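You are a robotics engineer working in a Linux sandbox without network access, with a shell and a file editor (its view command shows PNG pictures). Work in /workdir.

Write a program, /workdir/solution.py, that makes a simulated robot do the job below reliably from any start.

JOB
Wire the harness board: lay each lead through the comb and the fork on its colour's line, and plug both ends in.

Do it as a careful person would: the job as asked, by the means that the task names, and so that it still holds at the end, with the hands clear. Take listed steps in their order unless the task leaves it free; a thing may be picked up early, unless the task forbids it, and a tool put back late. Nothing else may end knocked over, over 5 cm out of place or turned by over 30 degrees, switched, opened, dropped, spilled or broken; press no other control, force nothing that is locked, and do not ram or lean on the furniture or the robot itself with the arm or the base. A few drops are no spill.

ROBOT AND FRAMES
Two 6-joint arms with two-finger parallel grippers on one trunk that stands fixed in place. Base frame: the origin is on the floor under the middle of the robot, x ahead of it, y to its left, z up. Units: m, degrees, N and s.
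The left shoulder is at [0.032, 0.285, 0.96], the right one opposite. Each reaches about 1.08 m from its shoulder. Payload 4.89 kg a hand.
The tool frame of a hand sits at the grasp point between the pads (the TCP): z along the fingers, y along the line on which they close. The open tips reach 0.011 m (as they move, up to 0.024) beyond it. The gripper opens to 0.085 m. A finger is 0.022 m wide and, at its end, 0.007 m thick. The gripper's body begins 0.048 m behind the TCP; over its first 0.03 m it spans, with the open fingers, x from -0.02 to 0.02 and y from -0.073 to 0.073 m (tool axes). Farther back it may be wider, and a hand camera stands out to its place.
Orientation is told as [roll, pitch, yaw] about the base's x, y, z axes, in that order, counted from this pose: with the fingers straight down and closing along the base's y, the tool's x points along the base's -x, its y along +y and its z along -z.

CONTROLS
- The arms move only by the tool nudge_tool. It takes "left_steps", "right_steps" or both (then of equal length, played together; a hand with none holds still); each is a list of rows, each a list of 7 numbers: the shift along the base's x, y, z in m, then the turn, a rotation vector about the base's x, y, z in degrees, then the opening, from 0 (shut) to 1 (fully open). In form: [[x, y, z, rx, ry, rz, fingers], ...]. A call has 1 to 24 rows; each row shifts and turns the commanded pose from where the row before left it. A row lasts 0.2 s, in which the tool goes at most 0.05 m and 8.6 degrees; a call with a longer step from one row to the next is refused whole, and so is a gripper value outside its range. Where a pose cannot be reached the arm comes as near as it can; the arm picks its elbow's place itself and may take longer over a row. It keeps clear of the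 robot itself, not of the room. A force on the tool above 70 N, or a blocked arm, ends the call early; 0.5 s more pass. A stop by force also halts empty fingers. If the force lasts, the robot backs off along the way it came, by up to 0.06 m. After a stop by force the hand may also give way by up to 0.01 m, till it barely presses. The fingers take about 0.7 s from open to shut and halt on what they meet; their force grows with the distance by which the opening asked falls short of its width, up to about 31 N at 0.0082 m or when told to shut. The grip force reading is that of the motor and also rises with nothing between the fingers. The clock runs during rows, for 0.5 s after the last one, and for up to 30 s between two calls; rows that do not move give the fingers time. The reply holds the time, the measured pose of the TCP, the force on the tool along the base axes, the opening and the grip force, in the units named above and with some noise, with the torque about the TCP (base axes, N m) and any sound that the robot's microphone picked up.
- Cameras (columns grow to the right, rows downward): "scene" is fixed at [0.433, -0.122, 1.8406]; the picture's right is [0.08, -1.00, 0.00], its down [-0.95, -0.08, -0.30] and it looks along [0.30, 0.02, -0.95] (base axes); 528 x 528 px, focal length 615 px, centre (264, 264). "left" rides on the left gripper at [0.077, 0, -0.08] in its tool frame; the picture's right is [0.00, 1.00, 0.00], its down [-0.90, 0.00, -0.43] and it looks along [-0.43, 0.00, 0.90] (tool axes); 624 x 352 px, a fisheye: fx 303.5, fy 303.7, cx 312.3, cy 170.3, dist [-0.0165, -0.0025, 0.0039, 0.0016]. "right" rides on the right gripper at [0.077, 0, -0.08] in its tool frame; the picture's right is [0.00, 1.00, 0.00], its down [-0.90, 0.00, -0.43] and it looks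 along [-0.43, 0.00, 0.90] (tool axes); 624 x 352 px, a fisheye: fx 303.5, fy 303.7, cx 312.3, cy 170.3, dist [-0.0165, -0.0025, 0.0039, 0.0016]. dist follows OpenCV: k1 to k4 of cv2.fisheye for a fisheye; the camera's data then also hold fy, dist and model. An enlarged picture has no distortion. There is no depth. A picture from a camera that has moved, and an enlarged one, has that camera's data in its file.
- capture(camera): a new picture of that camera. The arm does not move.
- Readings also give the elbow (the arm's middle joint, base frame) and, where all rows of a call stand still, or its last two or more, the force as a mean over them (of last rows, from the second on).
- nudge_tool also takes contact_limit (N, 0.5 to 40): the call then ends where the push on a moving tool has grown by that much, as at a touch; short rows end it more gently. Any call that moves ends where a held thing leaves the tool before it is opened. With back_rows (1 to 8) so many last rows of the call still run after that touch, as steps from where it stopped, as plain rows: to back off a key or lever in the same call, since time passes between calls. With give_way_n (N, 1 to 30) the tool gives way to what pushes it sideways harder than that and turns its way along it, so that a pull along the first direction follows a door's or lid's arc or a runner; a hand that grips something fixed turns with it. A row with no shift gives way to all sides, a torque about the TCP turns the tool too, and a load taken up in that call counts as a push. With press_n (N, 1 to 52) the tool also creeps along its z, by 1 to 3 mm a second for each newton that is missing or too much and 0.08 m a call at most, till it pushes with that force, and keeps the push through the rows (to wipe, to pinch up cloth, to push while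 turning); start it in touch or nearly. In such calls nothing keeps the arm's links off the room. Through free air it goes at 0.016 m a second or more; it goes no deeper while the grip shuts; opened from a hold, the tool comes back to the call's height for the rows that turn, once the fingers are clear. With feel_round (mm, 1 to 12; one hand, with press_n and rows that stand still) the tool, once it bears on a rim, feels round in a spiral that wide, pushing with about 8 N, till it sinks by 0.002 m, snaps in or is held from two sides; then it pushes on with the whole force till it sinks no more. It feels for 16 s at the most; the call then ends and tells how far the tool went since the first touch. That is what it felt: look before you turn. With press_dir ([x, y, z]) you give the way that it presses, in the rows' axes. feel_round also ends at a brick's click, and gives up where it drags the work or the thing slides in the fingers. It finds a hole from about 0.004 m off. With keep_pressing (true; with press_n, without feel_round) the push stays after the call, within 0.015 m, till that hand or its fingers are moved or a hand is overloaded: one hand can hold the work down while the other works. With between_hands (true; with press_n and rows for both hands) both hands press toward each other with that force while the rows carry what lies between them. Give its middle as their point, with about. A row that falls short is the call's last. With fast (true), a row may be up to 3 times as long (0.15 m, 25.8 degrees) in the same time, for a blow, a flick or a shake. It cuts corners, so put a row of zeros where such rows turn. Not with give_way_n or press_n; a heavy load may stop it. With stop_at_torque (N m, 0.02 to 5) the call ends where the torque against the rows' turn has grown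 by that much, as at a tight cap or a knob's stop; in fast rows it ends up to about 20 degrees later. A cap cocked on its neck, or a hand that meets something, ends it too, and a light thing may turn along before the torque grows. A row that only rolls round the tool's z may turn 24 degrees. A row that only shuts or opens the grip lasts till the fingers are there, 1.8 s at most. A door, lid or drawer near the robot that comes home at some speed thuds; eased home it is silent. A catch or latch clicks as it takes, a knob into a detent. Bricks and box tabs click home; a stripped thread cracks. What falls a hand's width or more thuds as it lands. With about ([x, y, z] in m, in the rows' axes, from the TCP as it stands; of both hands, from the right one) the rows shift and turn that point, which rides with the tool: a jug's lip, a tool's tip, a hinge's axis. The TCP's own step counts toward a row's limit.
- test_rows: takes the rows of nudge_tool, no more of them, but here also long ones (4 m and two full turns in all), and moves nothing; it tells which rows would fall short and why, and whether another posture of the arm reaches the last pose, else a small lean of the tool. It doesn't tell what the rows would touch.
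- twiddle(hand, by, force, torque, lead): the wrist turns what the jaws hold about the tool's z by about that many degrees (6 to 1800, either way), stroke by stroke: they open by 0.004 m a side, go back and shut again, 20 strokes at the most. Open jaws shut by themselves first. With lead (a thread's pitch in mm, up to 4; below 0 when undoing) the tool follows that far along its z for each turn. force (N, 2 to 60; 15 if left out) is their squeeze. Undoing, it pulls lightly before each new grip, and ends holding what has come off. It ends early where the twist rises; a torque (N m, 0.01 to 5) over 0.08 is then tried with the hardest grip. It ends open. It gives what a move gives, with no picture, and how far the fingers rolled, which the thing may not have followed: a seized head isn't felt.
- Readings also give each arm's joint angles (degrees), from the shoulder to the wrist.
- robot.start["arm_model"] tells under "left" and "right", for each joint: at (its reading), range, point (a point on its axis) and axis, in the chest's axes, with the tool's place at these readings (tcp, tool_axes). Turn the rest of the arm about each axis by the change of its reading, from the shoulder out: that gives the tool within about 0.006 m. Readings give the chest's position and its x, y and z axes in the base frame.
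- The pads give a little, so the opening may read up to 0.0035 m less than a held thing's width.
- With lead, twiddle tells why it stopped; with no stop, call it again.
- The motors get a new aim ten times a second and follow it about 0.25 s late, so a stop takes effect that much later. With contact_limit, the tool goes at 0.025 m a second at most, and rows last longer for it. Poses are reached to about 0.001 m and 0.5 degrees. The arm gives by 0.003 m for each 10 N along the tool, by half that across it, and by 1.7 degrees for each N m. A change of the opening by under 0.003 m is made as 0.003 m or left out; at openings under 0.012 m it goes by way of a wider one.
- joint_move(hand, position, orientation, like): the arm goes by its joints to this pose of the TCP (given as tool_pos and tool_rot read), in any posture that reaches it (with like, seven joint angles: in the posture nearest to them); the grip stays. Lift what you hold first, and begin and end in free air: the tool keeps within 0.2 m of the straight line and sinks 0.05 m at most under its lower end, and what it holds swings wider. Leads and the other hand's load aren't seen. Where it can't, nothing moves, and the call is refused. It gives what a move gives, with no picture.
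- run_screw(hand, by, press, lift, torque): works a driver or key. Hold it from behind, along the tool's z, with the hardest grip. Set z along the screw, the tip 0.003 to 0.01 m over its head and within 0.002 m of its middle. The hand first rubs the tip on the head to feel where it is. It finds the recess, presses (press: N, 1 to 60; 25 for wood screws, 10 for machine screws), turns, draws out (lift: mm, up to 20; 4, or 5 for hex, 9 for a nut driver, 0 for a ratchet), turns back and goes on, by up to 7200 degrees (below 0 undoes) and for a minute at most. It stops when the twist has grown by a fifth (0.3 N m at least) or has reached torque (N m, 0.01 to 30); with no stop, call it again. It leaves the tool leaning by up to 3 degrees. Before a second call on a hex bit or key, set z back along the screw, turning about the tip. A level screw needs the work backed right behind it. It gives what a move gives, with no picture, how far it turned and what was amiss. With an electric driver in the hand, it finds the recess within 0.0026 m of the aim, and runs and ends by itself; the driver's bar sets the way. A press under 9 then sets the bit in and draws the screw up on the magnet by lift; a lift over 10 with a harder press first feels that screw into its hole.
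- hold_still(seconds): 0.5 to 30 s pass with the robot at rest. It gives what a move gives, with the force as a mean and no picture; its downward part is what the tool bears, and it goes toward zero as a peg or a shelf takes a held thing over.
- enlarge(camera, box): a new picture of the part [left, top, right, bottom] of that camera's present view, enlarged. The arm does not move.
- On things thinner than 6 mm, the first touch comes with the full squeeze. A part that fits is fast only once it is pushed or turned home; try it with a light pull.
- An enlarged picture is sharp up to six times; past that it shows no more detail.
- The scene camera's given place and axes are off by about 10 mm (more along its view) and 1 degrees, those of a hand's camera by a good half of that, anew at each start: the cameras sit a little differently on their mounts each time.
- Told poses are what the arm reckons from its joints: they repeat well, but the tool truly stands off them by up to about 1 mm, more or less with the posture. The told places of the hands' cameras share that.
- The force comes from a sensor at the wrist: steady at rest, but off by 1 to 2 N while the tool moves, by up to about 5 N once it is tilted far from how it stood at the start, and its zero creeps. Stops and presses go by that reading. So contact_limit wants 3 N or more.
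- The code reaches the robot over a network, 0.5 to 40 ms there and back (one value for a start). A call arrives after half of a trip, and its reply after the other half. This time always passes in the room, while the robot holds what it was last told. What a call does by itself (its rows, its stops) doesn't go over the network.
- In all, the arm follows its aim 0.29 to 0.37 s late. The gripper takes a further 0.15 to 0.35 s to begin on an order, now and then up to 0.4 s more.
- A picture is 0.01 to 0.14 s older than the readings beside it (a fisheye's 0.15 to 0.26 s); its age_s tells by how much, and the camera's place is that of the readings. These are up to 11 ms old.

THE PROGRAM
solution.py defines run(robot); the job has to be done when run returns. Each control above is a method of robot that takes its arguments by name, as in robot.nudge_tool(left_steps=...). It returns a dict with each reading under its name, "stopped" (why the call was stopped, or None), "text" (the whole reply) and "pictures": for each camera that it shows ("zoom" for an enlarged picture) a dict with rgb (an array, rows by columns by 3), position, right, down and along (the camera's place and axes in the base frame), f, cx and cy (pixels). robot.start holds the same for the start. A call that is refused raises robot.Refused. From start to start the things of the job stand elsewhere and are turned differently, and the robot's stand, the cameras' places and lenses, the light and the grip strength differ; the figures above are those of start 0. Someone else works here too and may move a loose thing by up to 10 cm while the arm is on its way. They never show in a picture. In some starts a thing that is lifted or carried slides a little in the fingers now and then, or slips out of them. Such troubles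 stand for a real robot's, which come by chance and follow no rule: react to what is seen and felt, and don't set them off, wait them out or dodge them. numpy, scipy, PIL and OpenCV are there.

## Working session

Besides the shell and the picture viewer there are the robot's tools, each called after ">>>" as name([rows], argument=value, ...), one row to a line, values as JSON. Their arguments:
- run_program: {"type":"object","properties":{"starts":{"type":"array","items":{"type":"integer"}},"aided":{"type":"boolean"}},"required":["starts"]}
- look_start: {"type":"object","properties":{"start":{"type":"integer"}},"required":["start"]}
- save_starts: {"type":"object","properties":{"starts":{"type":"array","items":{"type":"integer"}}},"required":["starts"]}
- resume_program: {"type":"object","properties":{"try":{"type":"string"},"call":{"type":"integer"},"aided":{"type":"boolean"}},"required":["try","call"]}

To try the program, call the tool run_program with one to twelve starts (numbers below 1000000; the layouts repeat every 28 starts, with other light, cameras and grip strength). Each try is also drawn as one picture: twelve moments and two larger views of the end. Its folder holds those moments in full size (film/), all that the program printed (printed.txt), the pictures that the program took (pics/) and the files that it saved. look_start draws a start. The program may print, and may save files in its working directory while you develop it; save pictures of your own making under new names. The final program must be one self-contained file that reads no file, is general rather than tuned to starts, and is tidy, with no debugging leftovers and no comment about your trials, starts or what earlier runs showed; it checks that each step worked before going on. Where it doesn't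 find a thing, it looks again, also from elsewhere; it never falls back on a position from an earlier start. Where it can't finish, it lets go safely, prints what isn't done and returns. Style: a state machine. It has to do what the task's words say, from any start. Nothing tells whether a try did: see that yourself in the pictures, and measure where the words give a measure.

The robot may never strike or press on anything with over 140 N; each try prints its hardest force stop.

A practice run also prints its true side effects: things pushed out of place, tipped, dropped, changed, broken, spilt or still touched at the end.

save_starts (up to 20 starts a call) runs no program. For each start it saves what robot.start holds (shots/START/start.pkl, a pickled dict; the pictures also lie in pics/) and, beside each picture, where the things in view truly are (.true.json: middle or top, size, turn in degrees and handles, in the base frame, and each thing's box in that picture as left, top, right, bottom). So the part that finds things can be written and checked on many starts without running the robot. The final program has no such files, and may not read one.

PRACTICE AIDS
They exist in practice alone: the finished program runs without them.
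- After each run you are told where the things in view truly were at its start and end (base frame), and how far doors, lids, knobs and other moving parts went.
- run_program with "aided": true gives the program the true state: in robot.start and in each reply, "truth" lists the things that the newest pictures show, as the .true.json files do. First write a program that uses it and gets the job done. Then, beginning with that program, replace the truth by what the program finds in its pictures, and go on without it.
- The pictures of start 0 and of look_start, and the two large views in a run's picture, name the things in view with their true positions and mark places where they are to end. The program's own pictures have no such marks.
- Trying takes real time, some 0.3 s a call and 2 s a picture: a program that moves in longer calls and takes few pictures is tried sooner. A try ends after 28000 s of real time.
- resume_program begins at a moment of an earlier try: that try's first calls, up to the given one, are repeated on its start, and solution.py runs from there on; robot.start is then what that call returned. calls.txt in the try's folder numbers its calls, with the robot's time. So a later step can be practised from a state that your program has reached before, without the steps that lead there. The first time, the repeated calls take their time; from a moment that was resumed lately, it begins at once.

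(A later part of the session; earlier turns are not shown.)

View /workdir/view/a.png

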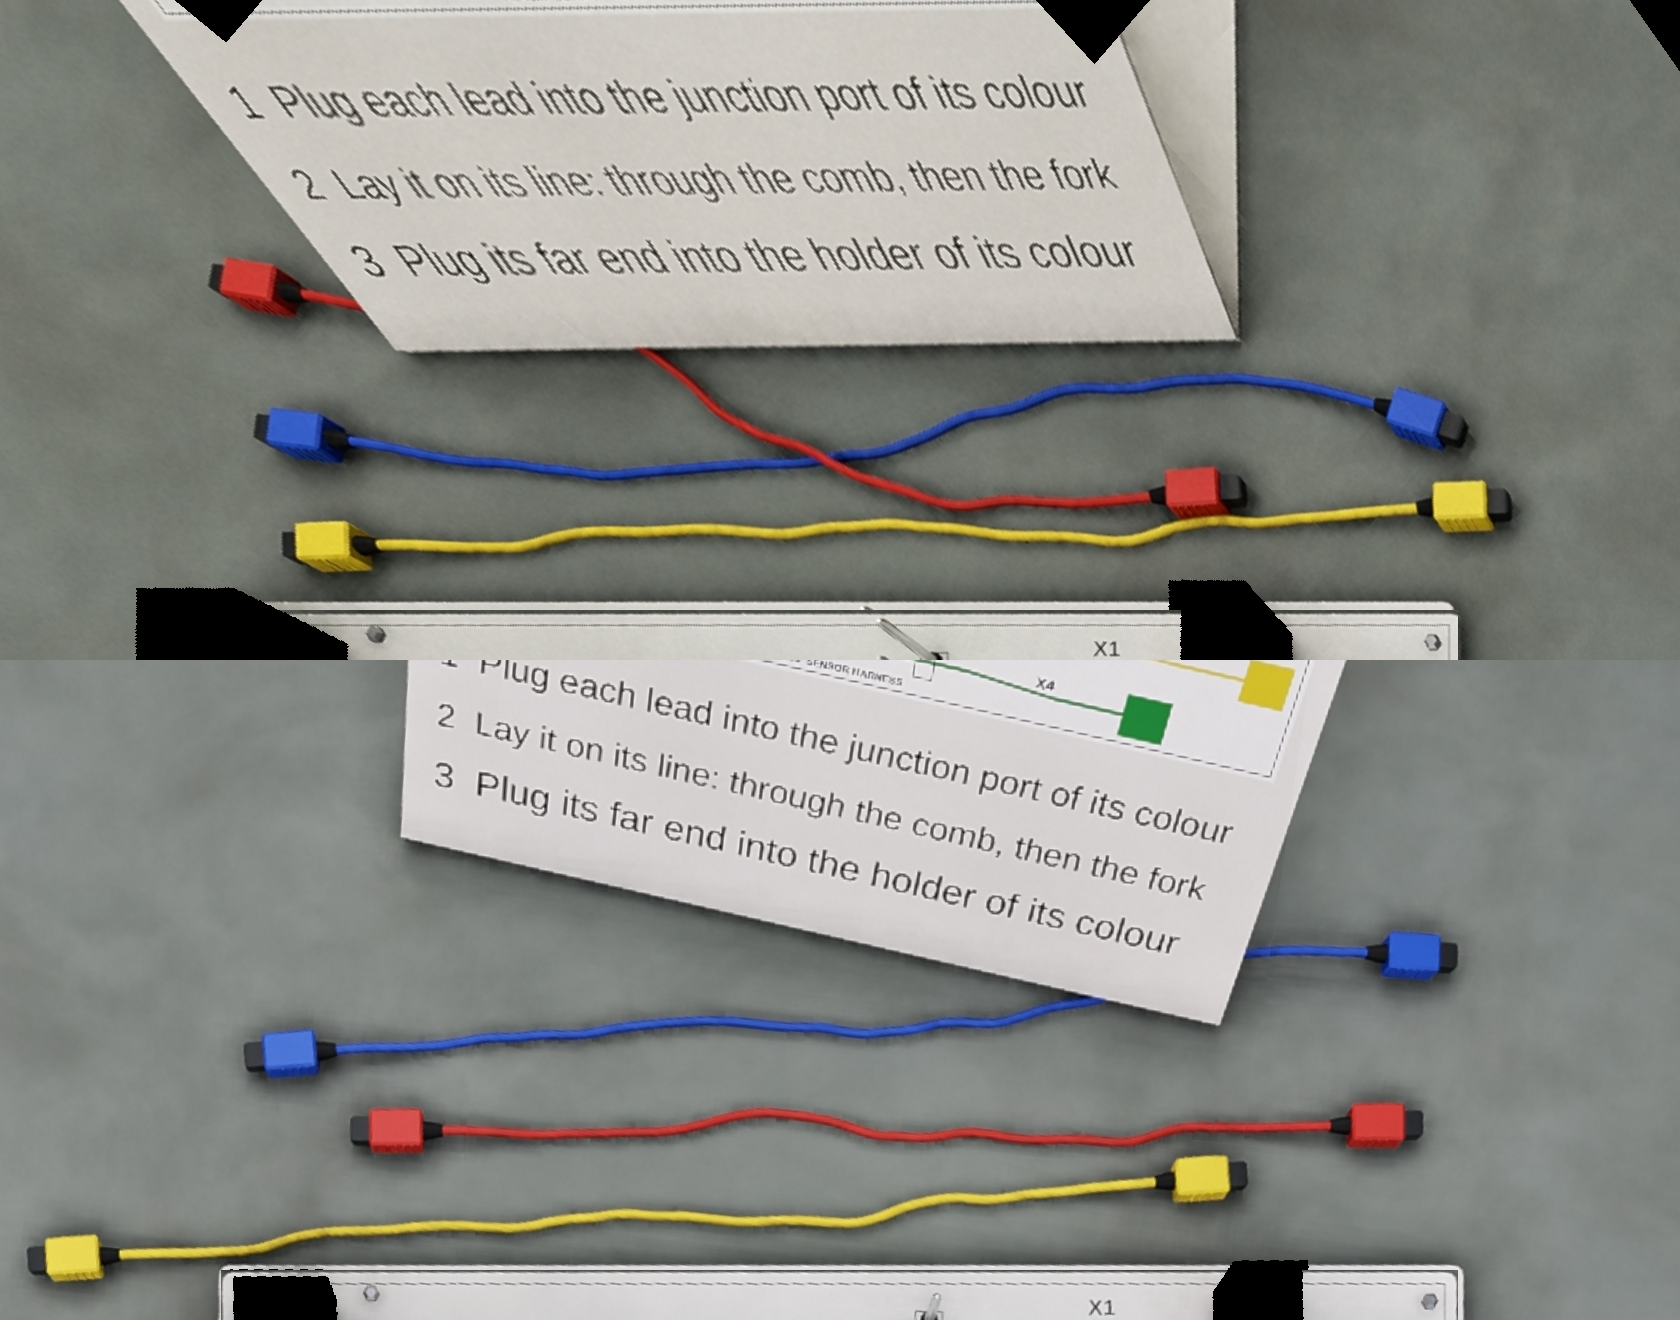

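```bash
cd /workdir; wc -l src/*.py; cat src/a_geometry.py src/c_rig.py
```

```text
  213 src/a_geometry.py
  494 src/b_vision.py
  197 src/c_rig.py
  136 src/d_bench.py
  130 src/e_handling.py
  519 src/f_machine.py
 1689 total
"""Wires the harness board with two arms.

The board is found with the scene camera and then serves as the target on which
all three cameras are calibrated.  Each lead is taken by both plugs, plugged into
the junction, laid through the comb and its fork, and plugged into its holder.

Board frame: origin in the middle of the board's top face, y along the board
toward the junction, x across it toward the red line, z up.
Plug frame: origin in the middle of the body, y toward the nose, z through the
wide faces.  Lengths are in metres and angles in degrees.
"""
import collections
import functools
import itertools
import math

import cv2
import numpy as np
from scipy import ndimage, sparse
from scipy.optimize import least_squares
from scipy.sparse.csgraph import dijkstra
from scipy.spatial import ConvexHull
from scipy.spatial.transform import Rotation

MM = 0.001
EX, EY, EZ = np.eye(3)


# --------------------------------------------------------------------------
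# Geometry
# --------------------------------------------------------------------------

def turn(vector):
    """Rotation matrix of a rotation vector in degrees."""
    return Rotation.from_rotvec(vector, degrees=True).as_matrix()


def turn_vector(matrix):
    return Rotation.from_matrix(matrix).as_rotvec(degrees=True)


def unit(vector):
    return vector / np.maximum(np.linalg.norm(vector, axis=-1, keepdims=True), 1e-12)


def length(vector):
    return float(np.linalg.norm(vector))


def level(vector):
    return vector * (1.0, 1.0, 0.0)


def bearing(vector):
    return math.degrees(math.atan2(vector[1], vector[0]))


def mm(*values):
    return np.array(values, float) * MM


class Pose:
    """A rigid transform: place p and axes R (as columns)."""

    def __init__(self, p=(0.0, 0.0, 0.0), R=np.eye(3)):
        self.p, self.R = np.array(p, float), np.array(R, float)

    @staticmethod
    def of(six):
        return Pose(six[:3], turn(six[3:]))

    def six(self):
        return np.r_[self.p, turn_vector(self.R)]

    def __matmul__(self, other):
        return Pose(self(other.p), self.R @ other.R)

    def __call__(self, points):
        return np.asarray(points) @ self.R.T + self.p

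    def inv(self):
        return Pose(-self.p @ self.R, self.R.T)

    def shifted(self, shift):
        return Pose(self.p + shift, self.R)


def flat_plug(middle, heading):
    """Pose of a plug that lies flat with its nose toward this bearing."""
    return Pose(middle, turn((heading - 90) * EZ))


def spread(metres, degrees):
    """Standard deviations of a small rigid motion."""
    return np.r_[np.broadcast_to(metres, 3), np.broadcast_to(degrees, 3)].astype(float)


def robust_fit(residuals, start, sigma, scale):
    """Gauss-Newton with Cauchy weights and a zero-mean Gaussian prior."""
    x = np.array(start, float)
    steps = np.diag(sigma * 1e-3)
    for _ in range(5):
        r = residuals(x)
        J = np.column_stack([(residuals(x + step) - r) / 1e-3 for step in steps])
        weight = 1.0 / (scale ** 2 + r ** 2)
        x -= sigma * np.linalg.solve(J.T @ (J * weight[:, None]) + np.eye(len(x)),
                                     J.T @ (weight * r) + x / sigma)
    return x


def box_corners(low, high):
    return np.array(list(itertools.product(*zip(low, high))))


# --------------------------------------------------------------------------
# Dimensions of the board, a lead and a finger
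# --------------------------------------------------------------------------

BENCH_HEIGHTS = (0.55, 0.95)
BENCH_AREA = (mm(-220, -620), mm(400, 620))
BOARD_HALF = mm(95, 309.3)
TABLE_Z = -12 * MM
JUNCTION_BOX = (mm(-79, 254, 0), mm(79, 296, 38))
PORT_Z = 20 * MM
COMB_Y = 74.7 * MM
SLOT_PITCH = 18 * MM
PIN_HEIGHT = 42 * MM
PIN_RADIUS = 2.5 * MM
BODY_HALF = mm(9, 13, 7)
BODY_CHAMFER = 1.2 * MM
BOOT_END = mm(0, -23, 0)
CORD_RADIUS = 2 * MM
FULL_GAP = 85 * MM
FINGERTIP = 24 * MM
FINGER_WIDTH = 22 * MM


class Line:
    """One colour's way over the board: port, comb slot, fork, holder.

    Beyond the fork, its spare cord has room at an angle to one side: the bow, counted toward x.
    """

    def __init__(self, name, channel, xs, ys, cord_length, bow):
        port_x, slot_x, fork_x, holder_x = mm(*xs)
        fork_y, bend_y, holder_y = mm(*ys)
        self.name, self.channel, self.cord_length, self.bow = name, channel, cord_length, bow
        self.comb = np.array([slot_x, COMB_Y, 0.0])
        self.fork = np.array([fork_x, fork_y, 0.0])
        self.mouth = {"junction": Pose([port_x, JUNCTION_BOX[0][1], PORT_Z]),
                      "holder": Pose([holder_x, holder_y, PORT_Z], turn(180 * EZ))}
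        self.label = np.array([port_x, 273.4 * MM, JUNCTION_BOX[1][2]])
        self.holder_box = (np.array([holder_x, holder_y, 0.0]) + mm(-16, -32, 0),
                           np.array([holder_x, holder_y, 0.0]) + mm(16, 0, 36))
        self.holder = np.mean(self.holder_box, axis=0)
        self.printed = np.array([(x, y, 0.0) for x, y in (
            (port_x, JUNCTION_BOX[0][1]), (port_x, 189.4 * MM), (slot_x, COMB_Y + 35 * MM),
            (slot_x, COMB_Y - 30 * MM), (fork_x, fork_y + 30 * MM), (fork_x, fork_y - 30 * MM),
            (holder_x, bend_y), (holder_x, holder_y))])

    def seat(self, end):
        """Pose of a plug that is home at this end."""
        return self.mouth[end] @ Pose(-BODY_HALF[1] * EY)


LINES = [Line("red", 0, (60, 27, 62, 68), (-45.0, -140, -189.9), 0.443, 25),
         Line("blue", 1, (20, 9, 20, 23), (-109.6, -215, -264.3), 0.518, -10),
         Line("yellow", 2, (-20, -9, -20, -23), (-109.6, -215, -264.3), 0.518, 10),
         Line("green", 3, (-60, -27, -62, -68), (-45.0, -140, -189.9), 0.443, -25)]
WHITE, DARK = 4, 5
PINS = np.unique(np.round([slot + side * SLOT_PITCH / 2 * EX for line in LINES
                           for slot in (line.comb, line.fork) for side in (-1, 1)], 6), axis=0)
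BLOCKS = [JUNCTION_BOX] + [line.holder_box for line in LINES]


def along_polyline(corners, spacing, margin=0.0):
    """Evenly spaced points on a polyline, away from its corners, and their tangents."""
    points, tangents = [], []
    for a, b in zip(corners[:-1], corners[1:]):
        span = length(b - a)
        for s in np.linspace(margin, span - margin, max(2, round(span / spacing))):
            points.append(a + unit(b - a) * s)
            tangents.append(unit(b - a))
    return np.array(points), np.array(tangents)


def rectangle(middle, u, v):
    return np.array([middle + a * u + b * v for a, b in ((-1, -1), (1, -1), (1, 1), (-1, 1), (-1, -1))])


class Marks:
    """Sample points of one printed stripe or edge of the board."""

    def __init__(self, corners, spacing, margin, channel, width, facing=EZ):
        self.points, self.tangents = along_polyline(corners, spacing, margin)
        self.channel, self.width, self.facing = channel, width, facing


def board_marks():
    marks = [Marks(rectangle(np.zeros(3), 89 * MM * EX, 303.25 * MM * EY), 12 * MM, 8 * MM, DARK, 0.5 * MM)]
    for line in LINES:
        marks.append(Marks(line.printed, 7 * MM, 7 * MM, line.channel, 2.4 * MM))
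        marks.append(Marks(rectangle(line.label, 15.15 * MM * EX, 15.15 * MM * EY),
                           5 * MM, 5 * MM, line.channel, None))
        for mouth in line.mouth.values():
            marks.append(Marks(rectangle(mouth.p, 7 * MM * EX, 5 * MM * EZ), 2 * MM, 1.5 * MM,
                               WHITE, 0.8 * MM, -mouth.R[:, 1]))
    return marks


MARKS = board_marks()
BODY_CORNERS = np.array([sign * (BODY_HALF - BODY_CHAMFER * (1 - axis))
                         for sign in box_corners([-1] * 3, [1] * 3) for axis in np.eye(3)])


# --------------------------------------------------------------------------
# The robot, addressed in the board frame
# --------------------------------------------------------------------------

HANDS = ("left", "right")
SIDE = {"left": 1, "right": -1}
FINGERS_DOWN = np.diag([-1.0, 1.0, -1.0])
CAMERA_MOUNT = Pose((0.077, 0.0, -0.08))
CAMERA_LOOK = unit(np.array([-0.43, 0.0, 0.90]))
FINGER_SECTIONS = np.array([(0, 11, 7), (4.5, 7.5, 13.5), (10, 11, 7), (16, 7.5, 13.5), (23, 11, 7), (32, 15, 14),
                            (38, 15, 30), (50, 15, 39), (62, 18, 48), (78, 20, 58)]) * MM
CAMERA_SECTIONS = np.array([(96, 60, 78), (107, 60, 92), (135, 72, 105)]) * MM
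MAX_YAW = 135.0
ROW_SHIFT, ROW_TURN, ROWS_PER_CALL = 0.046, 8.0, 24


class Trouble(Exception):
    """A step did not work out."""


def attitude(yaw, lean=(0.0, 0.0, 0.0)):
    """Tool axes: fingers down, turned by yaw, then leaned by a level rotation vector."""
    return turn(lean) @ turn(yaw * EZ) @ FINGERS_DOWN


def yaw_and_lean(R):
    axis = np.cross(-EZ, R[:, 2])
    lean = unit(axis) * math.degrees(math.atan2(length(axis), -R[2, 2]))
    return bearing((turn(-lean) @ R @ FINGERS_DOWN)[:, 0]), lean


def between(a, b, share):
    """A tool pose part way from a to b; the wrist never turns through its back."""
    (yaw_a, lean_a), (yaw_b, lean_b) = yaw_and_lean(a.R), yaw_and_lean(b.R)
    return Pose(a.p + share * (b.p - a.p),
                attitude(yaw_a + share * (yaw_b - yaw_a), lean_a + share * (lean_b - lean_a)))


def looking_at(point, distance, R):
    """The tool pose with these axes whose camera has the point in its middle."""
    return Pose(point - R @ (CAMERA_MOUNT.p + distance * CAMERA_LOOK), R)


def outline(rise, xs, ys):
    """Points round a section of the hand, at a height over the fingertips (tool frame)."""
    middle = np.array([np.mean(xs), np.mean(ys), FINGERTIP - MM - rise])
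    return along_polyline(rectangle(middle, np.ptp(xs) / 2 * EX, np.ptp(ys) / 2 * EY), 2.5 * MM + rise / 12)[0]


def finger_points(gap):
    """Points on each of the two fingers at this opening."""
    return [np.vstack([outline(rise, (-half, half), (side * gap / 2, side * (gap / 2 + thickness)))
                       for rise, half, thickness in FINGER_SECTIONS]) for side in (-1, 1)]


@functools.lru_cache(maxsize=32)
def hand_points(gap):
    camera = [outline(rise, (near, far), mm(-17, 17)) for rise, near, far in CAMERA_SECTIONS]
    return np.vstack(finger_points(gap) + camera)


class Arm:
    """Link lengths of one arm, taken from the robot's model of it."""

    def __init__(self, model, chest):
        points, axes = np.array(model["point"]), np.array(model["axis"])
        tool_z = np.array(model["tool_axes"])[2]
        wrist = points[6] + tool_z * ((points[5] - points[6]) @ tool_z)
        self.shoulder = chest + points[0]
        self.tool = length(np.array(model["tcp"]) - wrist)
        self.offset = (wrist - points[0]) @ axes[1]
        self.wrist_link = abs((wrist - points[5]) @ axes[5])
        self.span = sum(length(np.cross(points[i] - points[j], axes[1])) for i, j in ((3, 1), (4, 3)))

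    def slack(self, tool):
        """How much farther the arm could stretch than this pose (base frame) needs."""
        wrist = tool.p - self.tool * tool.R[:, 2] - self.shoulder
        heading = math.radians(bearing(wrist)) - math.asin(np.clip(self.offset / length(wrist[:2]), -1, 1))
        across = np.array([-math.sin(heading), math.cos(heading), 0.0])
        link = unit(np.cross(tool.R[:, 2], across))
        return self.span - length(wrist - self.offset * across - self.wrist_link * link)


class Rig:
    """Moves the hands and takes calibrated views."""

    def __init__(self, robot):
        self.robot, self.reading = robot, robot.start
        self.board = Pose()
        self.scene_error = Pose()
        self.mount_error = {hand: Pose() for hand in HANDS}
        self.aim = {hand: self.told(hand) for hand in HANDS}
        self.opening = {hand: 1.0 for hand in HANDS}
        chest = np.array(robot.start["chest position"])
        self.arms = {hand: Arm(robot.start["arm_model"][hand], chest) for hand in HANDS}
        self.lens = dict(robot.start["pictures"])
        self.lens_on_tool = {hand: self.told(hand).inv() @ told_camera(self.lens[hand]) for hand in HANDS}

    def told(self, hand):
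        R = Rotation.from_euler("xyz", self.reading[hand + "_tool_rot"], degrees=True).as_matrix()
        return Pose(self.reading[hand + "_tool_pos"], R @ FINGERS_DOWN)

    def tool(self, hand):
        return self.board.inv() @ self.told(hand)

    def gap(self, hand):
        return self.reading[hand + "_finger_gap"]

    def force(self, hand):
        return np.array(self.reading[hand + "_wrist_force"]) @ self.board.R

    def slack(self, hand, tool):
        return self.arms[hand].slack(self.board @ tool)

    def within_reach(self, hand, tool, pivot=None):
        """The pose, leaned about the pivot as little as the arm's length needs."""
        pivot = tool.p if pivot is None else pivot
        outward = unit(level(pivot - self.board.inv()(self.arms[hand].shoulder)))
        for angle in range(0, 56, 2):
            leaned = Pose(pivot, turn(angle * np.cross(outward, EZ))) @ tool.shifted(-pivot)
            if self.slack(hand, leaned) > 12 * MM:
                return leaned
        raise Trouble(f"a place is out of the {hand} hand's reach")

    def move(self, paths, gaps=None, step=ROW_SHIFT, settle=0, loaded=False, **options):
        """Takes each hand through its list of poses, in step with the other.

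        Rows count from where the hand was found after the last move; if that one ended
        loaded, with the arm sprung, they count from where it was told to be.
        Gives the reason why the robot stopped early, or None.
        """
        for hand, gap in (gaps or {}).items():
            self.opening[hand] = min(1.0, gap / FULL_GAP)
        poses = {hand: [self.aim[hand]] for hand in paths}
        for targets in zip(*paths.values()):
            legs = {hand: (poses[hand][-1], self.board @ target) for hand, target in zip(paths, targets)}
            count = max(self._row_count(a, b, step) for a, b in legs.values())
            for hand, (a, b) in legs.items():
                poses[hand] += [between(a, b, (i + 1) / count) for i in range(count)]
        for hand in paths:
            poses[hand] += [poses[hand][-1]] * settle
        for first in range(0, len(next(iter(poses.values()))) - 1, ROWS_PER_CALL):
            stopped = self._play({hand: poses[hand][first:first + ROWS_PER_CALL + 1] for hand in paths}, loaded, options)
            if stopped:
                return stopped
        return None

    @staticmethod
    def _row_count(a, b, step):
        (yaw_a, lean_a), (yaw_b, lean_b) = yaw_and_lean(a.R), yaw_and_lean(b.R)
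        swing = math.hypot(yaw_b - yaw_a, length(lean_b - lean_a)) + 0.3 * length(lean_b - lean_a)
        return max(1, math.ceil(length(b.p - a.p) / step), math.ceil(swing / ROW_TURN))

    def _play(self, poses, loaded, options):
        rows = {hand + "_steps": [[*map(float, b.p - a.p), *map(float, turn_vector(b.R @ a.R.T)), self.opening[hand]]
                                  for a, b in zip(path[:-1], path[1:])] for hand, path in poses.items()}
        self.reading = self.robot.nudge_tool(**rows, **options)
        self.aim = {hand: self.told(hand) for hand in HANDS}
        if self.reading["stopped"]:
            return self.reading["stopped"]
        for hand, path in poses.items():
            if loaded:
                self.aim[hand] = path[-1]
            elif length(self.aim[hand].p - path[-1].p) > 15 * MM:
                return f"the {hand} hand fell short"
        return None

    def go(self, hand, *poses, gap=None, **options):
        return self.move({hand: list(poses)}, None if gap is None else {hand: gap}, **options)

    def grip(self, hands, gap):
        self.move({hand: [self.tool(hand)] for hand in hands}, {hand: gap for hand in hands})

    def _camera(self, name, told):
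        if name == "scene":
            return self.board.inv() @ self.scene_error @ told
        mount = self.told(name) @ CAMERA_MOUNT
        return self.board.inv() @ mount @ self.mount_error[name] @ mount.inv() @ told

    def enlarge(self, name, point, width):
        """A view that shows about this width around the point."""
        lens = self.lens[name]
        told = told_camera(lens) if name == "scene" else self.told(name) @ self.lens_on_tool[name]
        local = self._camera(name, told).inv()(point)
        rows, columns = lens["rgb"].shape[:2]
        half = min(lens["f"] * width / length(local) / 2, rows / 2 if name == "scene" else 0.4 * rows)
        middle = np.clip(project(lens, local), half, np.array([columns, rows]) - half)
        return self.zoom(name, middle, half)

    def zoom(self, name, middle, half):
        """A view of a square of the camera's pixels."""
        box = [int(round(value)) for value in (*(middle - half), *(middle + half))]
        picture = self.robot.enlarge(camera=name, box=box)["pictures"]["zoom"]
        fingers = None if name == "scene" else [self.tool(name)(finger) for finger in finger_points(self.gap(name))]
        return View(picture, self._camera(name, told_camera(picture)), fingers)
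```

```bash
cd /workdir; cat src/b_vision.py
```

```text
# --------------------------------------------------------------------------
# Pictures
# --------------------------------------------------------------------------

def told_camera(picture):
    axes = np.column_stack([picture["right"], picture["down"], picture["along"]])
    return Pose(picture["position"], Rotation.from_matrix(axes).as_matrix())


def project(picture, local):
    """Pixels of points given in the camera's own axes (pinhole or fisheye)."""
    x, y, z = np.moveaxis(local, -1, 0)
    if picture.get("model") == "fisheye":
        radius = np.maximum(np.hypot(x, y), 1e-9)
        angle = np.arctan2(radius, z)
        gain = angle * np.polyval([*picture["dist"][::-1], 1.0], angle ** 2) / radius
    else:
        gain = 1.0 / np.maximum(z, 1e-3)
    return np.stack([picture["f"] * x * gain + picture["cx"],
                     picture.get("fy", picture["f"]) * y * gain + picture["cy"]], axis=-1) - 0.5


def sight_line(picture, pixel):
    """The direction, in the camera's own axes, that a pixel looks along."""
    offset = (np.asarray(pixel) + 0.5 - (picture["cx"], picture["cy"])) / picture["f"]
    if picture.get("model") == "fisheye":
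        return np.r_[unit(offset) * math.sin(length(offset)), math.cos(length(offset))]
    return np.r_[offset, 1.0]


def sample(image, pixels):
    return cv2.remap(image, pixels[..., 0].astype(np.float32), pixels[..., 1].astype(np.float32),
                     cv2.INTER_LINEAR, borderMode=cv2.BORDER_REPLICATE)


def colour_channels(rgb):
    """How red, blue, yellow, green, white and dark each pixel is."""
    r, g, b = np.moveaxis(rgb.astype(np.float32), -1, 0)
    return np.stack([r - np.maximum(g, b), b - np.maximum(r, g), np.minimum(r, g) - b,
                     g - np.maximum(r, b), rgb.min(axis=-1), 255 - (r + g + b) / 3])


def colour_masks(rgb):
    """For each of the four colours, the pixels that plainly have it."""
    chroma = colour_channels(rgb)[:4]
    return (chroma > 0.27 * rgb.max(axis=-1) + 6) & (chroma >= chroma.max(axis=0))


def disc(radius):
    size = 2 * max(1, round(radius)) + 1
    return cv2.getStructuringElement(cv2.MORPH_ELLIPSE, (size, size))


def morph(mask, operation, radius):
    return cv2.morphologyEx(mask.astype(np.uint8), operation, disc(radius)) > 0


class View:
    """A picture with its camera's pose, and the corners of its hand's fingers, in the board frame."""

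    def __init__(self, picture, camera, fingers=None):
        self.picture, self.camera, self.fingers = picture, camera, fingers
        self.rgb = np.ascontiguousarray(picture["rgb"])
        self.channels = colour_channels(self.rgb)
        self.masks = colour_masks(self.rgb)

    def pixels(self, points, camera=None):
        return project(self.picture, (camera or self.camera).inv()(points))

    def shows(self, pixels, margin=2):
        rows, columns = self.rgb.shape[:2]
        return np.all((pixels > margin) & (pixels < np.array([columns, rows]) - 1 - margin), axis=-1)

    def scale(self, points):
        """Pixels per metre at these points."""
        return self.picture["f"] / np.linalg.norm(points - self.camera.p, axis=-1)

    def hidden(self):
        """The pixels that the blocks on the board and the camera's own fingers cover."""
        hidden = np.zeros(self.rgb.shape[:2], np.uint8)
        for corners in [box_corners(low - 1.5 * MM, high + 1.5 * MM) for low, high in BLOCKS] + (self.fingers or []):
            if self.camera.inv()(corners)[:, 2].min() > 0.01:
                cv2.fillConvexPoly(hidden, cv2.convexHull(np.round(self.pixels(corners)).astype(np.int32)), 255)
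        return hidden

    def on_plane(self, pixel, z):
        """The point at height z that a pixel looks at."""
        ray = self.camera.R @ sight_line(self.picture, pixel)
        return self.camera.p + ray * (z - self.camera.p[2]) / ray[2]

    def blobs(self, channel, radius):
        """Middles and areas of the patches of a colour that hold a disc of this radius."""
        mask = morph(morph(self.masks[channel], cv2.MORPH_CLOSE, radius * 0.8), cv2.MORPH_OPEN, radius)
        _, _, stats, middles = cv2.connectedComponentsWithStats(mask.astype(np.uint8))
        return list(zip(middles[1:], stats[1:, cv2.CC_STAT_AREA]))

    def profiles(self, channel, pixels, normals, offsets):
        return sample(self.channels[channel], pixels[:, None] + offsets[None, :, None] * normals[:, None])


def stripe_offsets(profiles, offsets, contrast):
    """Middle of the single stripe in each profile, and whether there is one."""
    base = np.maximum(profiles[:, 0], profiles[:, -1])[:, None]
    rise = profiles.max(axis=1, keepdims=True) - base
    weight = np.clip(profiles - base - 0.4 * rise, 0, None)
    single = (np.diff((weight > 0).astype(int), axis=1) == 1).sum(axis=1) == 1
    return weight @ offsets / np.maximum(weight.sum(axis=1), 1e-6), single & (rise[:, 0] > contrast)


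def edge_offsets(profiles, offsets, contrast):
    """Where a colour ends for the last time in each profile, and whether it does."""
    profiles = np.maximum(profiles, 0)
    count, size = profiles.shape
    rows = np.arange(count)
    near = max(2, round(3.0 / (offsets[1] - offsets[0])))
    inside = profiles > np.maximum(0.3 * profiles.max(axis=1, keepdims=True), 0.6 * contrast)
    last = size - 1 - np.argmax(inside[:, ::-1], axis=1)
    window = np.clip(last[:, None] + np.arange(-near, near + 1), 0, size - 1)
    fall = np.clip(-np.diff(profiles[rows[:, None], window], axis=1), 0, None)
    weight = np.clip(fall - 0.3 * fall.max(axis=1, keepdims=True), 0, None)
    middles = (offsets[window[:, 1:]] + offsets[window[:, :-1]]) / 2
    found = inside.any(axis=1) & (last < size - 2) & (fall.sum(axis=1) > 0.6 * contrast)
    return (weight * middles).sum(axis=1) / np.maximum(weight.sum(axis=1), 1e-6), found


def match_marks(view, reach):
    """The board's marks as found within reach of where the view expects them."""
    matches = []
    for marks in MARKS:
        if marks.channel >= WHITE and reach > 2.5 * MM:
            continue
        pixels = view.pixels(marks.points)
        keep = view.shows(pixels, 6) & (unit(view.camera.p - marks.points) @ marks.facing > 0.4)
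        if not keep.any():
            continue
        points, pixels = marks.points[keep], pixels[keep]
        tangents = unit(view.pixels(points + MM * marks.tangents[keep]) - pixels)
        normals = np.column_stack([-tangents[:, 1], tangents[:, 0]])
        half = (reach + (marks.width or 0) * 0.8) * view.scale(points).mean() + 2
        offsets = np.arange(-half, half, 0.5)
        profiles = view.profiles(marks.channel, pixels, normals, offsets)
        if marks.width:
            shift, found = stripe_offsets(profiles, offsets, 25 if marks.channel < WHITE else 12)
        else:
            shift, found = edge_offsets(profiles, offsets, 40)
        matches.append(np.c_[points, pixels + normals * shift[:, None], normals][found])
    return np.concatenate(matches) if matches else np.zeros((0, 7))


def align_view(view, reaches, sigma):
    """Moves the view's camera until the board's marks fit; gives the number that do."""
    start, x, good = view.camera, np.zeros(6), 0
    for reach in reaches:
        found = match_marks(view, reach)
        if len(found) < 12:
            view.camera = start
            return 0
        points, pixels, normals = found[:, :3], found[:, 3:5], found[:, 5:]

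        def residuals(six):
            return ((view.pixels(points, start @ Pose.of(six)) - pixels) * normals).sum(axis=1)

        x = robust_fit(residuals, x, sigma, max(0.4, 0.2 * reach * view.scale(points).mean()))
        view.camera = start @ Pose.of(x)
        good = int((np.abs(residuals(x)) < 0.7).sum())
    return good


def block_blobs(view, distance):
    """For each colour, the pixels that may be the middle of its label or holder."""
    scale = view.picture["f"] / distance
    return [[middle for middle, area in view.blobs(line.channel, 7 * MM * scale)
             if (15 * MM * scale) ** 2 < area < (65 * MM * scale) ** 2] for line in LINES]


def pair_blocks(view, blobs, within):
    """Pairs the labels and holders with the nearest blobs of their colour."""
    pairs = []
    for line, middles in zip(LINES, blobs):
        for point in (line.label, line.holder):
            misses = [length(middle - view.pixels(point)) / view.scale(point) for middle in middles]
            if misses and min(misses) < within:
                pairs.append((point, middles[int(np.argmin(misses))]))
    return pairs


def align_to_blocks(view, pairs, sigma):
    start = view.camera
    points, pixels = map(np.array, zip(*pairs))
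    x = np.zeros(6)
    for scale in (20 * MM, 4 * MM):
        x = robust_fit(lambda six: (view.pixels(points, start @ Pose.of(six)) - pixels).ravel(),
                       x, sigma, scale * view.scale(points).mean())
    view.camera = start @ Pose.of(x)


def acquire(view, distance):
    """Aligns a view whose camera pose is only roughly known; gives the number of marks that fit."""
    pairs = pair_blocks(view, block_blobs(view, distance), 70 * MM)
    if len(pairs) < 3:
        return 0
    sigma = spread(0.03, 1.5)
    align_to_blocks(view, pairs, sigma)
    return align_view(view, mm(7, 5, 3, 2, 1.2, 0.8), sigma)


def board_guesses(picture, distance):
    """Poses of the level board (base frame) that fit the coloured blocks in a picture, the likeliest first.

    The wiring chart shows the same pattern smaller, which makes it seem to lie far below any bench.
    """
    told = told_camera(picture)
    view = View(picture, told)
    blobs = block_blobs(view, distance)
    guesses = []
    for line in LINES:
        model = line.label - line.holder
        for label, holder in itertools.permutations(blobs[line.channel], 2):
            view.camera = told
            a, b = (view.on_plane(pixel, told.p[2] - 1.0) for pixel in (label, holder))
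            R = turn((bearing(a - b) - bearing(model)) * EZ)
            rough = Pose(told.p + (a - told.p) * length(model[:2]) / length(a - b) - R @ line.label, R)
            view.camera = rough.inv() @ told
            pairs = pair_blocks(view, blobs, 25 * MM) if BENCH_HEIGHTS[0] < rough.p[2] < BENCH_HEIGHTS[1] else []
            if len(pairs) < 6:
                continue
            points, pixels = map(np.array, zip(*pairs))

            def residuals(six):
                return (view.pixels(Pose.of(six)(points)) - pixels).ravel()

            x = robust_fit(residuals, np.zeros(6), spread(0.05, (0.001, 0.001, 5)), 2.0)
            guesses.append((np.sum(1 / (1 + (residuals(x) / 3) ** 2)), rough @ Pose.of(x)))
    return [board for _, board in sorted(guesses, key=lambda guess: -guess[0])]


def solve_mounts(board, shots):
    """The board's pose and each hand camera's error on its mount.

    A shot is (hand, told camera pose in the base frame, true one in the board frame).
    """
    hands = sorted({hand for hand, _, _ in shots})

    def unpack(x):
        return (board @ Pose.of(np.r_[x[:3], 0, 0, x[3]]),
                {hand: Pose.of(x[4 + 6 * i:10 + 6 * i]) for i, hand in enumerate(hands)})

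    def residuals(x):
        moved, mounts = unpack(x)
        return np.concatenate([((moved @ true).inv() @ told @ mounts[hand]).six() / spread(0.4 * MM, 0.08)
                               for hand, told, true in shots])

    sigma = np.r_[0.03, 0.03, 0.03, 2.0, np.tile(spread((0.008, 0.008, 0.016), 0.7), len(hands))]
    x = np.zeros(len(sigma))
    fit = least_squares(lambda u: np.r_[residuals(u * sigma), u], x)
    return (*unpack(fit.x * sigma), float(np.abs(residuals(fit.x * sigma)).max()))


# --------------------------------------------------------------------------
# Plugs
# --------------------------------------------------------------------------

def ring(y, radius):
    angles = np.radians(np.arange(0, 360, 20))
    return np.column_stack([radius * np.cos(angles), np.full(len(angles), y), radius * np.sin(angles)])


NOSE_CORNERS = box_corners(mm(-6, 13, -4), mm(6, 22.5, 4))
BOOT_CORNERS = np.vstack([ring(y * MM, radius * MM) for y, radius in ((-13, 4.45), (-17, 4.15), (-23, 3.0))])
CORD_STUB = np.vstack([ring(y * MM, 2.15 * MM) for y in (-23, -40)])


def silhouette(view, plug, corners):
    """Points on a convex part's silhouette (plug frame) and their outward normals in the picture."""
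    pixels = view.pixels(plug(corners))
    hull = ConvexHull(pixels).vertices
    spacing = max(2.5, 0.4 * MM * view.scale(plug.p))
    points, normals = [], []
    for i, j in zip(hull, np.roll(hull, -1)):
        edge = pixels[j] - pixels[i]
        count = max(1, round(length(edge) / spacing))
        points.append(corners[i] + np.outer((np.arange(count) + 0.5) / count, corners[j] - corners[i]))
        normals.append(np.tile(unit(np.array([edge[1], -edge[0]])), (count, 1)))
    return np.vstack(points), np.vstack(normals)


def depth_inside(view, plug, corners, points):
    """How far (m) the points appear inside a convex part's silhouette."""
    planes = ConvexHull(view.pixels(plug(corners))).equations
    return -(view.pixels(plug(points)) @ planes[:, :2].T + planes[:, 2]).max(axis=1) / view.scale(plug.p)


def colour_outline(view, plug, tool):
    """Where the plug's colour ends in this view; the flanks that a tool's pads shade are left out."""
    points, normals = silhouette(view, plug, BODY_CORNERS)
    keep = np.ones(len(points), bool)
    if tool is not None:
        x, _, z = (tool.inv() @ plug)(points).T
        keep &= (np.abs(points[:, 0]) < 7.7 * MM) | (np.abs(x) > FINGER_WIDTH / 2 + MM) | (z > FINGERTIP - MM)
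    toward_nose = unit(plug.inv()(view.camera.p))[1]
    parts = []
    if abs(toward_nose) > 0.15:
        near = NOSE_CORNERS if toward_nose > 0 else BOOT_CORNERS
        keep &= depth_inside(view, plug, near, points) < -0.8 * MM
        edge, outward = silhouette(view, plug, near)
        over_body = depth_inside(view, plug, BODY_CORNERS, edge) > 0.8 * MM
        parts.append((edge[over_body], -outward[over_body]))
    if toward_nose < -0.15:
        edge, outward = silhouette(view, plug, CORD_STUB)
        over_boot = (edge[:, 1] > -23.1 * MM) & (np.abs(edge[:, 0]) < 1.5 * MM)
        parts.append((edge[over_boot], outward[over_boot]))
    points, normals = map(np.vstack, zip((points[keep], normals[keep]), *parts))
    shown = view.shows(view.pixels(plug(points)), 4)
    return points[shown], normals[shown]


def fit_plug(view, channel, start, sigma, reaches, tool=None):
    """The plug's pose fitted to the outline of its colour, and the share of the outline that fits."""
    x, share = np.zeros(6), 0.0
    scale = view.scale(start.p)
    for reach in reaches:
        plug = start @ Pose.of(x)
        points, normals = colour_outline(view, plug, tool)
        if len(points) < 12:
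            return start, 0.0
        pixels = view.pixels(plug(points))
        offsets = np.arange(-reach * scale - 3, reach * scale + 3, 0.5)
        shift, found = edge_offsets(view.profiles(channel, pixels, normals, offsets), offsets, 18)
        if found.sum() < 12:
            return start, 0.0
        edge = pixels + normals * shift[:, None]

        def residuals(six):
            return ((view.pixels((start @ Pose.of(six))(points)) - edge) * normals).sum(axis=1)[found]

        x = robust_fit(residuals, x, sigma, max(1.0, 0.25 * reach * scale))
        share = float((np.abs(residuals(x)) < max(1.0, 0.3 * MM * scale)).sum() / len(points))
    return start @ Pose.of(x), share


def best_plug_fit(view, channel, starts, sigma, tool=None):
    """The best of the fits from several starts; it stops at one that fits well."""
    best = (starts[0], 0.0)
    for start in starts:
        best = max(best, fit_plug(view, channel, start, sigma, mm(3, 2, 1, 0.5, 0.35), tool), key=lambda fit: fit[1])
        if best[1] > 0.88:
            break
    return best


# --------------------------------------------------------------------------
# The bench seen from above
# --------------------------------------------------------------------------

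def ground_z(points):
    """Height of the board or the table under these points."""
    return np.where(np.all(np.abs(points[..., :2]) < BOARD_HALF, axis=-1), 0.0, TABLE_Z)


class Plan:
    """Views redrawn as seen from above, at a height over the board and the table."""

    def __init__(self, views, low, high, height, cell=MM):
        self.low, self.cell = np.array(low[:2]), cell
        x, y = np.meshgrid(np.arange(low[0], high[0], cell), np.arange(low[1], high[1], cell), indexing="ij")
        self.points = np.dstack([x, y, np.zeros_like(x)])
        self.points[..., 2] = ground_z(self.points) + height
        self.seen = np.zeros(x.shape, bool)
        self.rgb = np.zeros(x.shape + (3,), np.uint8)
        for view in views:
            pixels = view.pixels(self.points)
            new = view.shows(pixels) & (sample(view.hidden(), pixels) == 0) & ~self.seen
            self.rgb[new] = sample(view.rgb, pixels)[new]
            self.seen |= new
        self.masks = colour_masks(self.rgb)
        self.light = self.rgb.max(axis=-1).astype(np.float32)

    def cells(self, points):
        """Column and row of these points."""
        return (np.asarray(points)[..., 1::-1] - self.low[::-1]) / self.cell

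    def at(self, image, points):
        return sample(np.asarray(image, np.float32), self.cells(points))

    def plugs(self, channel):
        """(score, pose) of every patch of this colour with a dark nose and boot, best first."""
        solid = morph(self.masks[channel], cv2.MORPH_OPEN, 5 * MM / self.cell)
        count, labels = cv2.connectedComponents(solid.astype(np.uint8))
        headings = np.arange(0, 360, 3)
        ahead = np.array([turn(heading * EZ)[:, 0] for heading in headings])[:, None]
        aside = np.cross(ahead, EZ)
        colourless = self.seen & ~self.masks.any(axis=0)
        coloured = self.masks[channel].astype(np.float32)
        found = []
        for label in range(1, count):
            patch = self.points[labels == label]
            if not 150 < len(patch) * (self.cell / MM) ** 2 < 1300:
                continue
            middle = patch.mean(axis=0)

            def mean(image, ys, xs):
                x, y = np.array(list(itertools.product(xs, ys))).T[..., None] * MM
                return self.at(image, middle + x * aside + y * ahead).mean(axis=1)

            around = max(np.percentile(mean(self.light, [36, 42], [0]), 60), 40.0)
            dark = np.clip(1.7 - 2 * self.light / around, 0, 1) * colourless + 0.3 * ~self.seen
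            nose, boot = mean(dark, [16, 18, 20], [-3, 0, 3]), mean(dark, [-16, -18, -20], [-1, 1])
            score = (nose + boot + np.minimum(nose, boot) + mean(coloured, [-26, -28, -30], [-1, 0, 1])
                     - mean(coloured, [18, 22, 26], [-1, 0, 1]))
            best = int(np.argmax(ndimage.gaussian_filter1d(score, 1.5, mode="wrap")))
            if score[best] > 1.2:
                found.append((float(score[best]), flat_plug(middle, headings[best])))
        return sorted(found, key=lambda entry: -entry[0])

    def trace(self, channel, a, b):
        """The way from a to b that keeps best to this colour, as points."""
        stride = 2
        cost = np.select([self.masks[channel], ~self.seen, self.masks.any(axis=0)], [1.0, 2.5, 5.0], 10.0)
        cost, points = cost[::stride, ::stride], self.points[::stride, ::stride].reshape(-1, 3)
        index = np.arange(cost.size).reshape(cost.shape)
        inner = index[1:-1, 1:-1].ravel()
        steps = [(inner + row * cost.shape[1] + column, math.hypot(row, column))
                 for row, column in ((0, 1), (1, -1), (1, 0), (1, 1))]
        weights = np.concatenate([(cost.flat[inner] + cost.flat[outer]) * span for outer, span in steps])
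        graph = sparse.csr_matrix((weights, (np.tile(inner, 4), np.concatenate([outer for outer, _ in steps]))),
                                  shape=(cost.size, cost.size))
        first, last = (inner[np.argmin(np.linalg.norm(level(points[inner] - end), axis=1))] for end in (a, b))
        before = dijkstra(graph, directed=False, indices=first, return_predecessors=True)[1]
        way = [last]
        while way[-1] != first:
            way.append(before[way[-1]])
        return points[way]


def locate_plug(view, channel, guess):
    """The pose of the plug near the guess, however it lies, or None."""
    plan = Plan([view], guess.p - 0.06, guess.p + 0.06, BODY_HALF[2], 0.5 * MM)
    patches = sorted((pose for _, pose in plan.plugs(channel)), key=lambda pose: length(pose.p - guess.p))
    starts = [rough @ Pose(mm(0, 0, rise), turn([pitch, roll, 0])) for rough in patches[:1] + [guess]
              for pitch, roll, rise in ((0, 0, 0), (0, 90, 2), (0, 25, 3), (0, -25, 3), (15, 0, 4), (-15, 0, 4))]
    plug, share = best_plug_fit(view, channel, starts, spread(mm(5, 5, 2), (6, 8, 10)))
    if plug.R[2, 2] < 0:
        plug = plug @ Pose(R=turn(180 * EY))
    return plug if share > 0.65 else None


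def shows_seated(views, line, end):
    """Whether the views show this socket's plug, with its dark boot where it is when pushed home."""
    seat = line.seat(end)
    body = seat(np.array(list(itertools.product(mm(-4, 0, 4), mm(-9, -6, -3), BODY_HALF[2:]))))
    boot = seat(np.array([mm(0, y, 3.5) for y in (-18, -19, -20)]))
    view = min(views, key=lambda view: np.abs(view.pixels(seat.p) / view.rgb.shape[1::-1] - 0.5).max())
    if not view.shows(view.pixels(boot)).all():
        return True
    on_body, on_boot = (sample(view.channels[line.channel], view.pixels(points)[None]).mean() for points in (body, boot))
    coloured = sample(view.masks[line.channel].astype(np.float32), view.pixels(body)[None]).mean()
    return coloured > 0.5 and on_boot < 0.4 * on_body


def sticks_in(view, line, end):
    """Whether a close view shows a plug with its nose in this socket."""
    seat = line.seat(end)
    starts = [seat @ Pose(-out * EY) for out in mm(0, 4, 8)]
    plug, share = best_plug_fit(view, line.channel, starts, spread(mm(1, 3, 1), 4))
    aside, ahead, over = seat.inv()(plug.p)
    return share > 0.5 and math.hypot(aside, over) < 4 * MM and ahead > -10 * MM


def cord_offset(view, channel, gate, height):
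    """How far along x from the gate's middle the cord seems to pass at this height, or None.

    The printed line has the cord's colour but is too thin to hold the disc.
    """
    plan = Plan([view], gate - mm(60, 10, 0), gate + mm(60, 10, 0), height, 0.2 * MM)
    radius = 1.5 * MM * (1 - height / view.camera.p[2])
    cord = morph(morph(plan.masks[channel], cv2.MORPH_CLOSE, 3), cv2.MORPH_OPEN, radius / plan.cell)
    labels, count = ndimage.label(cord[:, cord.shape[1] // 2])
    offsets = [plan.points[labels == label, 0, 0].mean() - gate[0] for label in range(1, count + 1)]
    return min(offsets, key=abs, default=None)


def lies_in(a, b, channel, gate):
    """Whether two views from places side by side show the cord low between the gate's pins."""
    height, baseline = CORD_RADIUS, a.camera.p[0] - b.camera.p[0]
    for _ in range(2):
        offsets = [cord_offset(view, channel, gate, height) for view in (a, b)]
        if None in offsets or abs(baseline) < 70 * MM:
            return False
        share = baseline / (baseline - offsets[0] + offsets[1])
        cord = a.camera.p + share * (gate + (offsets[0], 0.0, height) - a.camera.p)
        height = np.clip(cord[2], 0.0, PIN_HEIGHT)
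    return abs(cord[0] - gate[0]) < SLOT_PITCH / 2 and abs(cord[2]) < PIN_HEIGHT / 2
```

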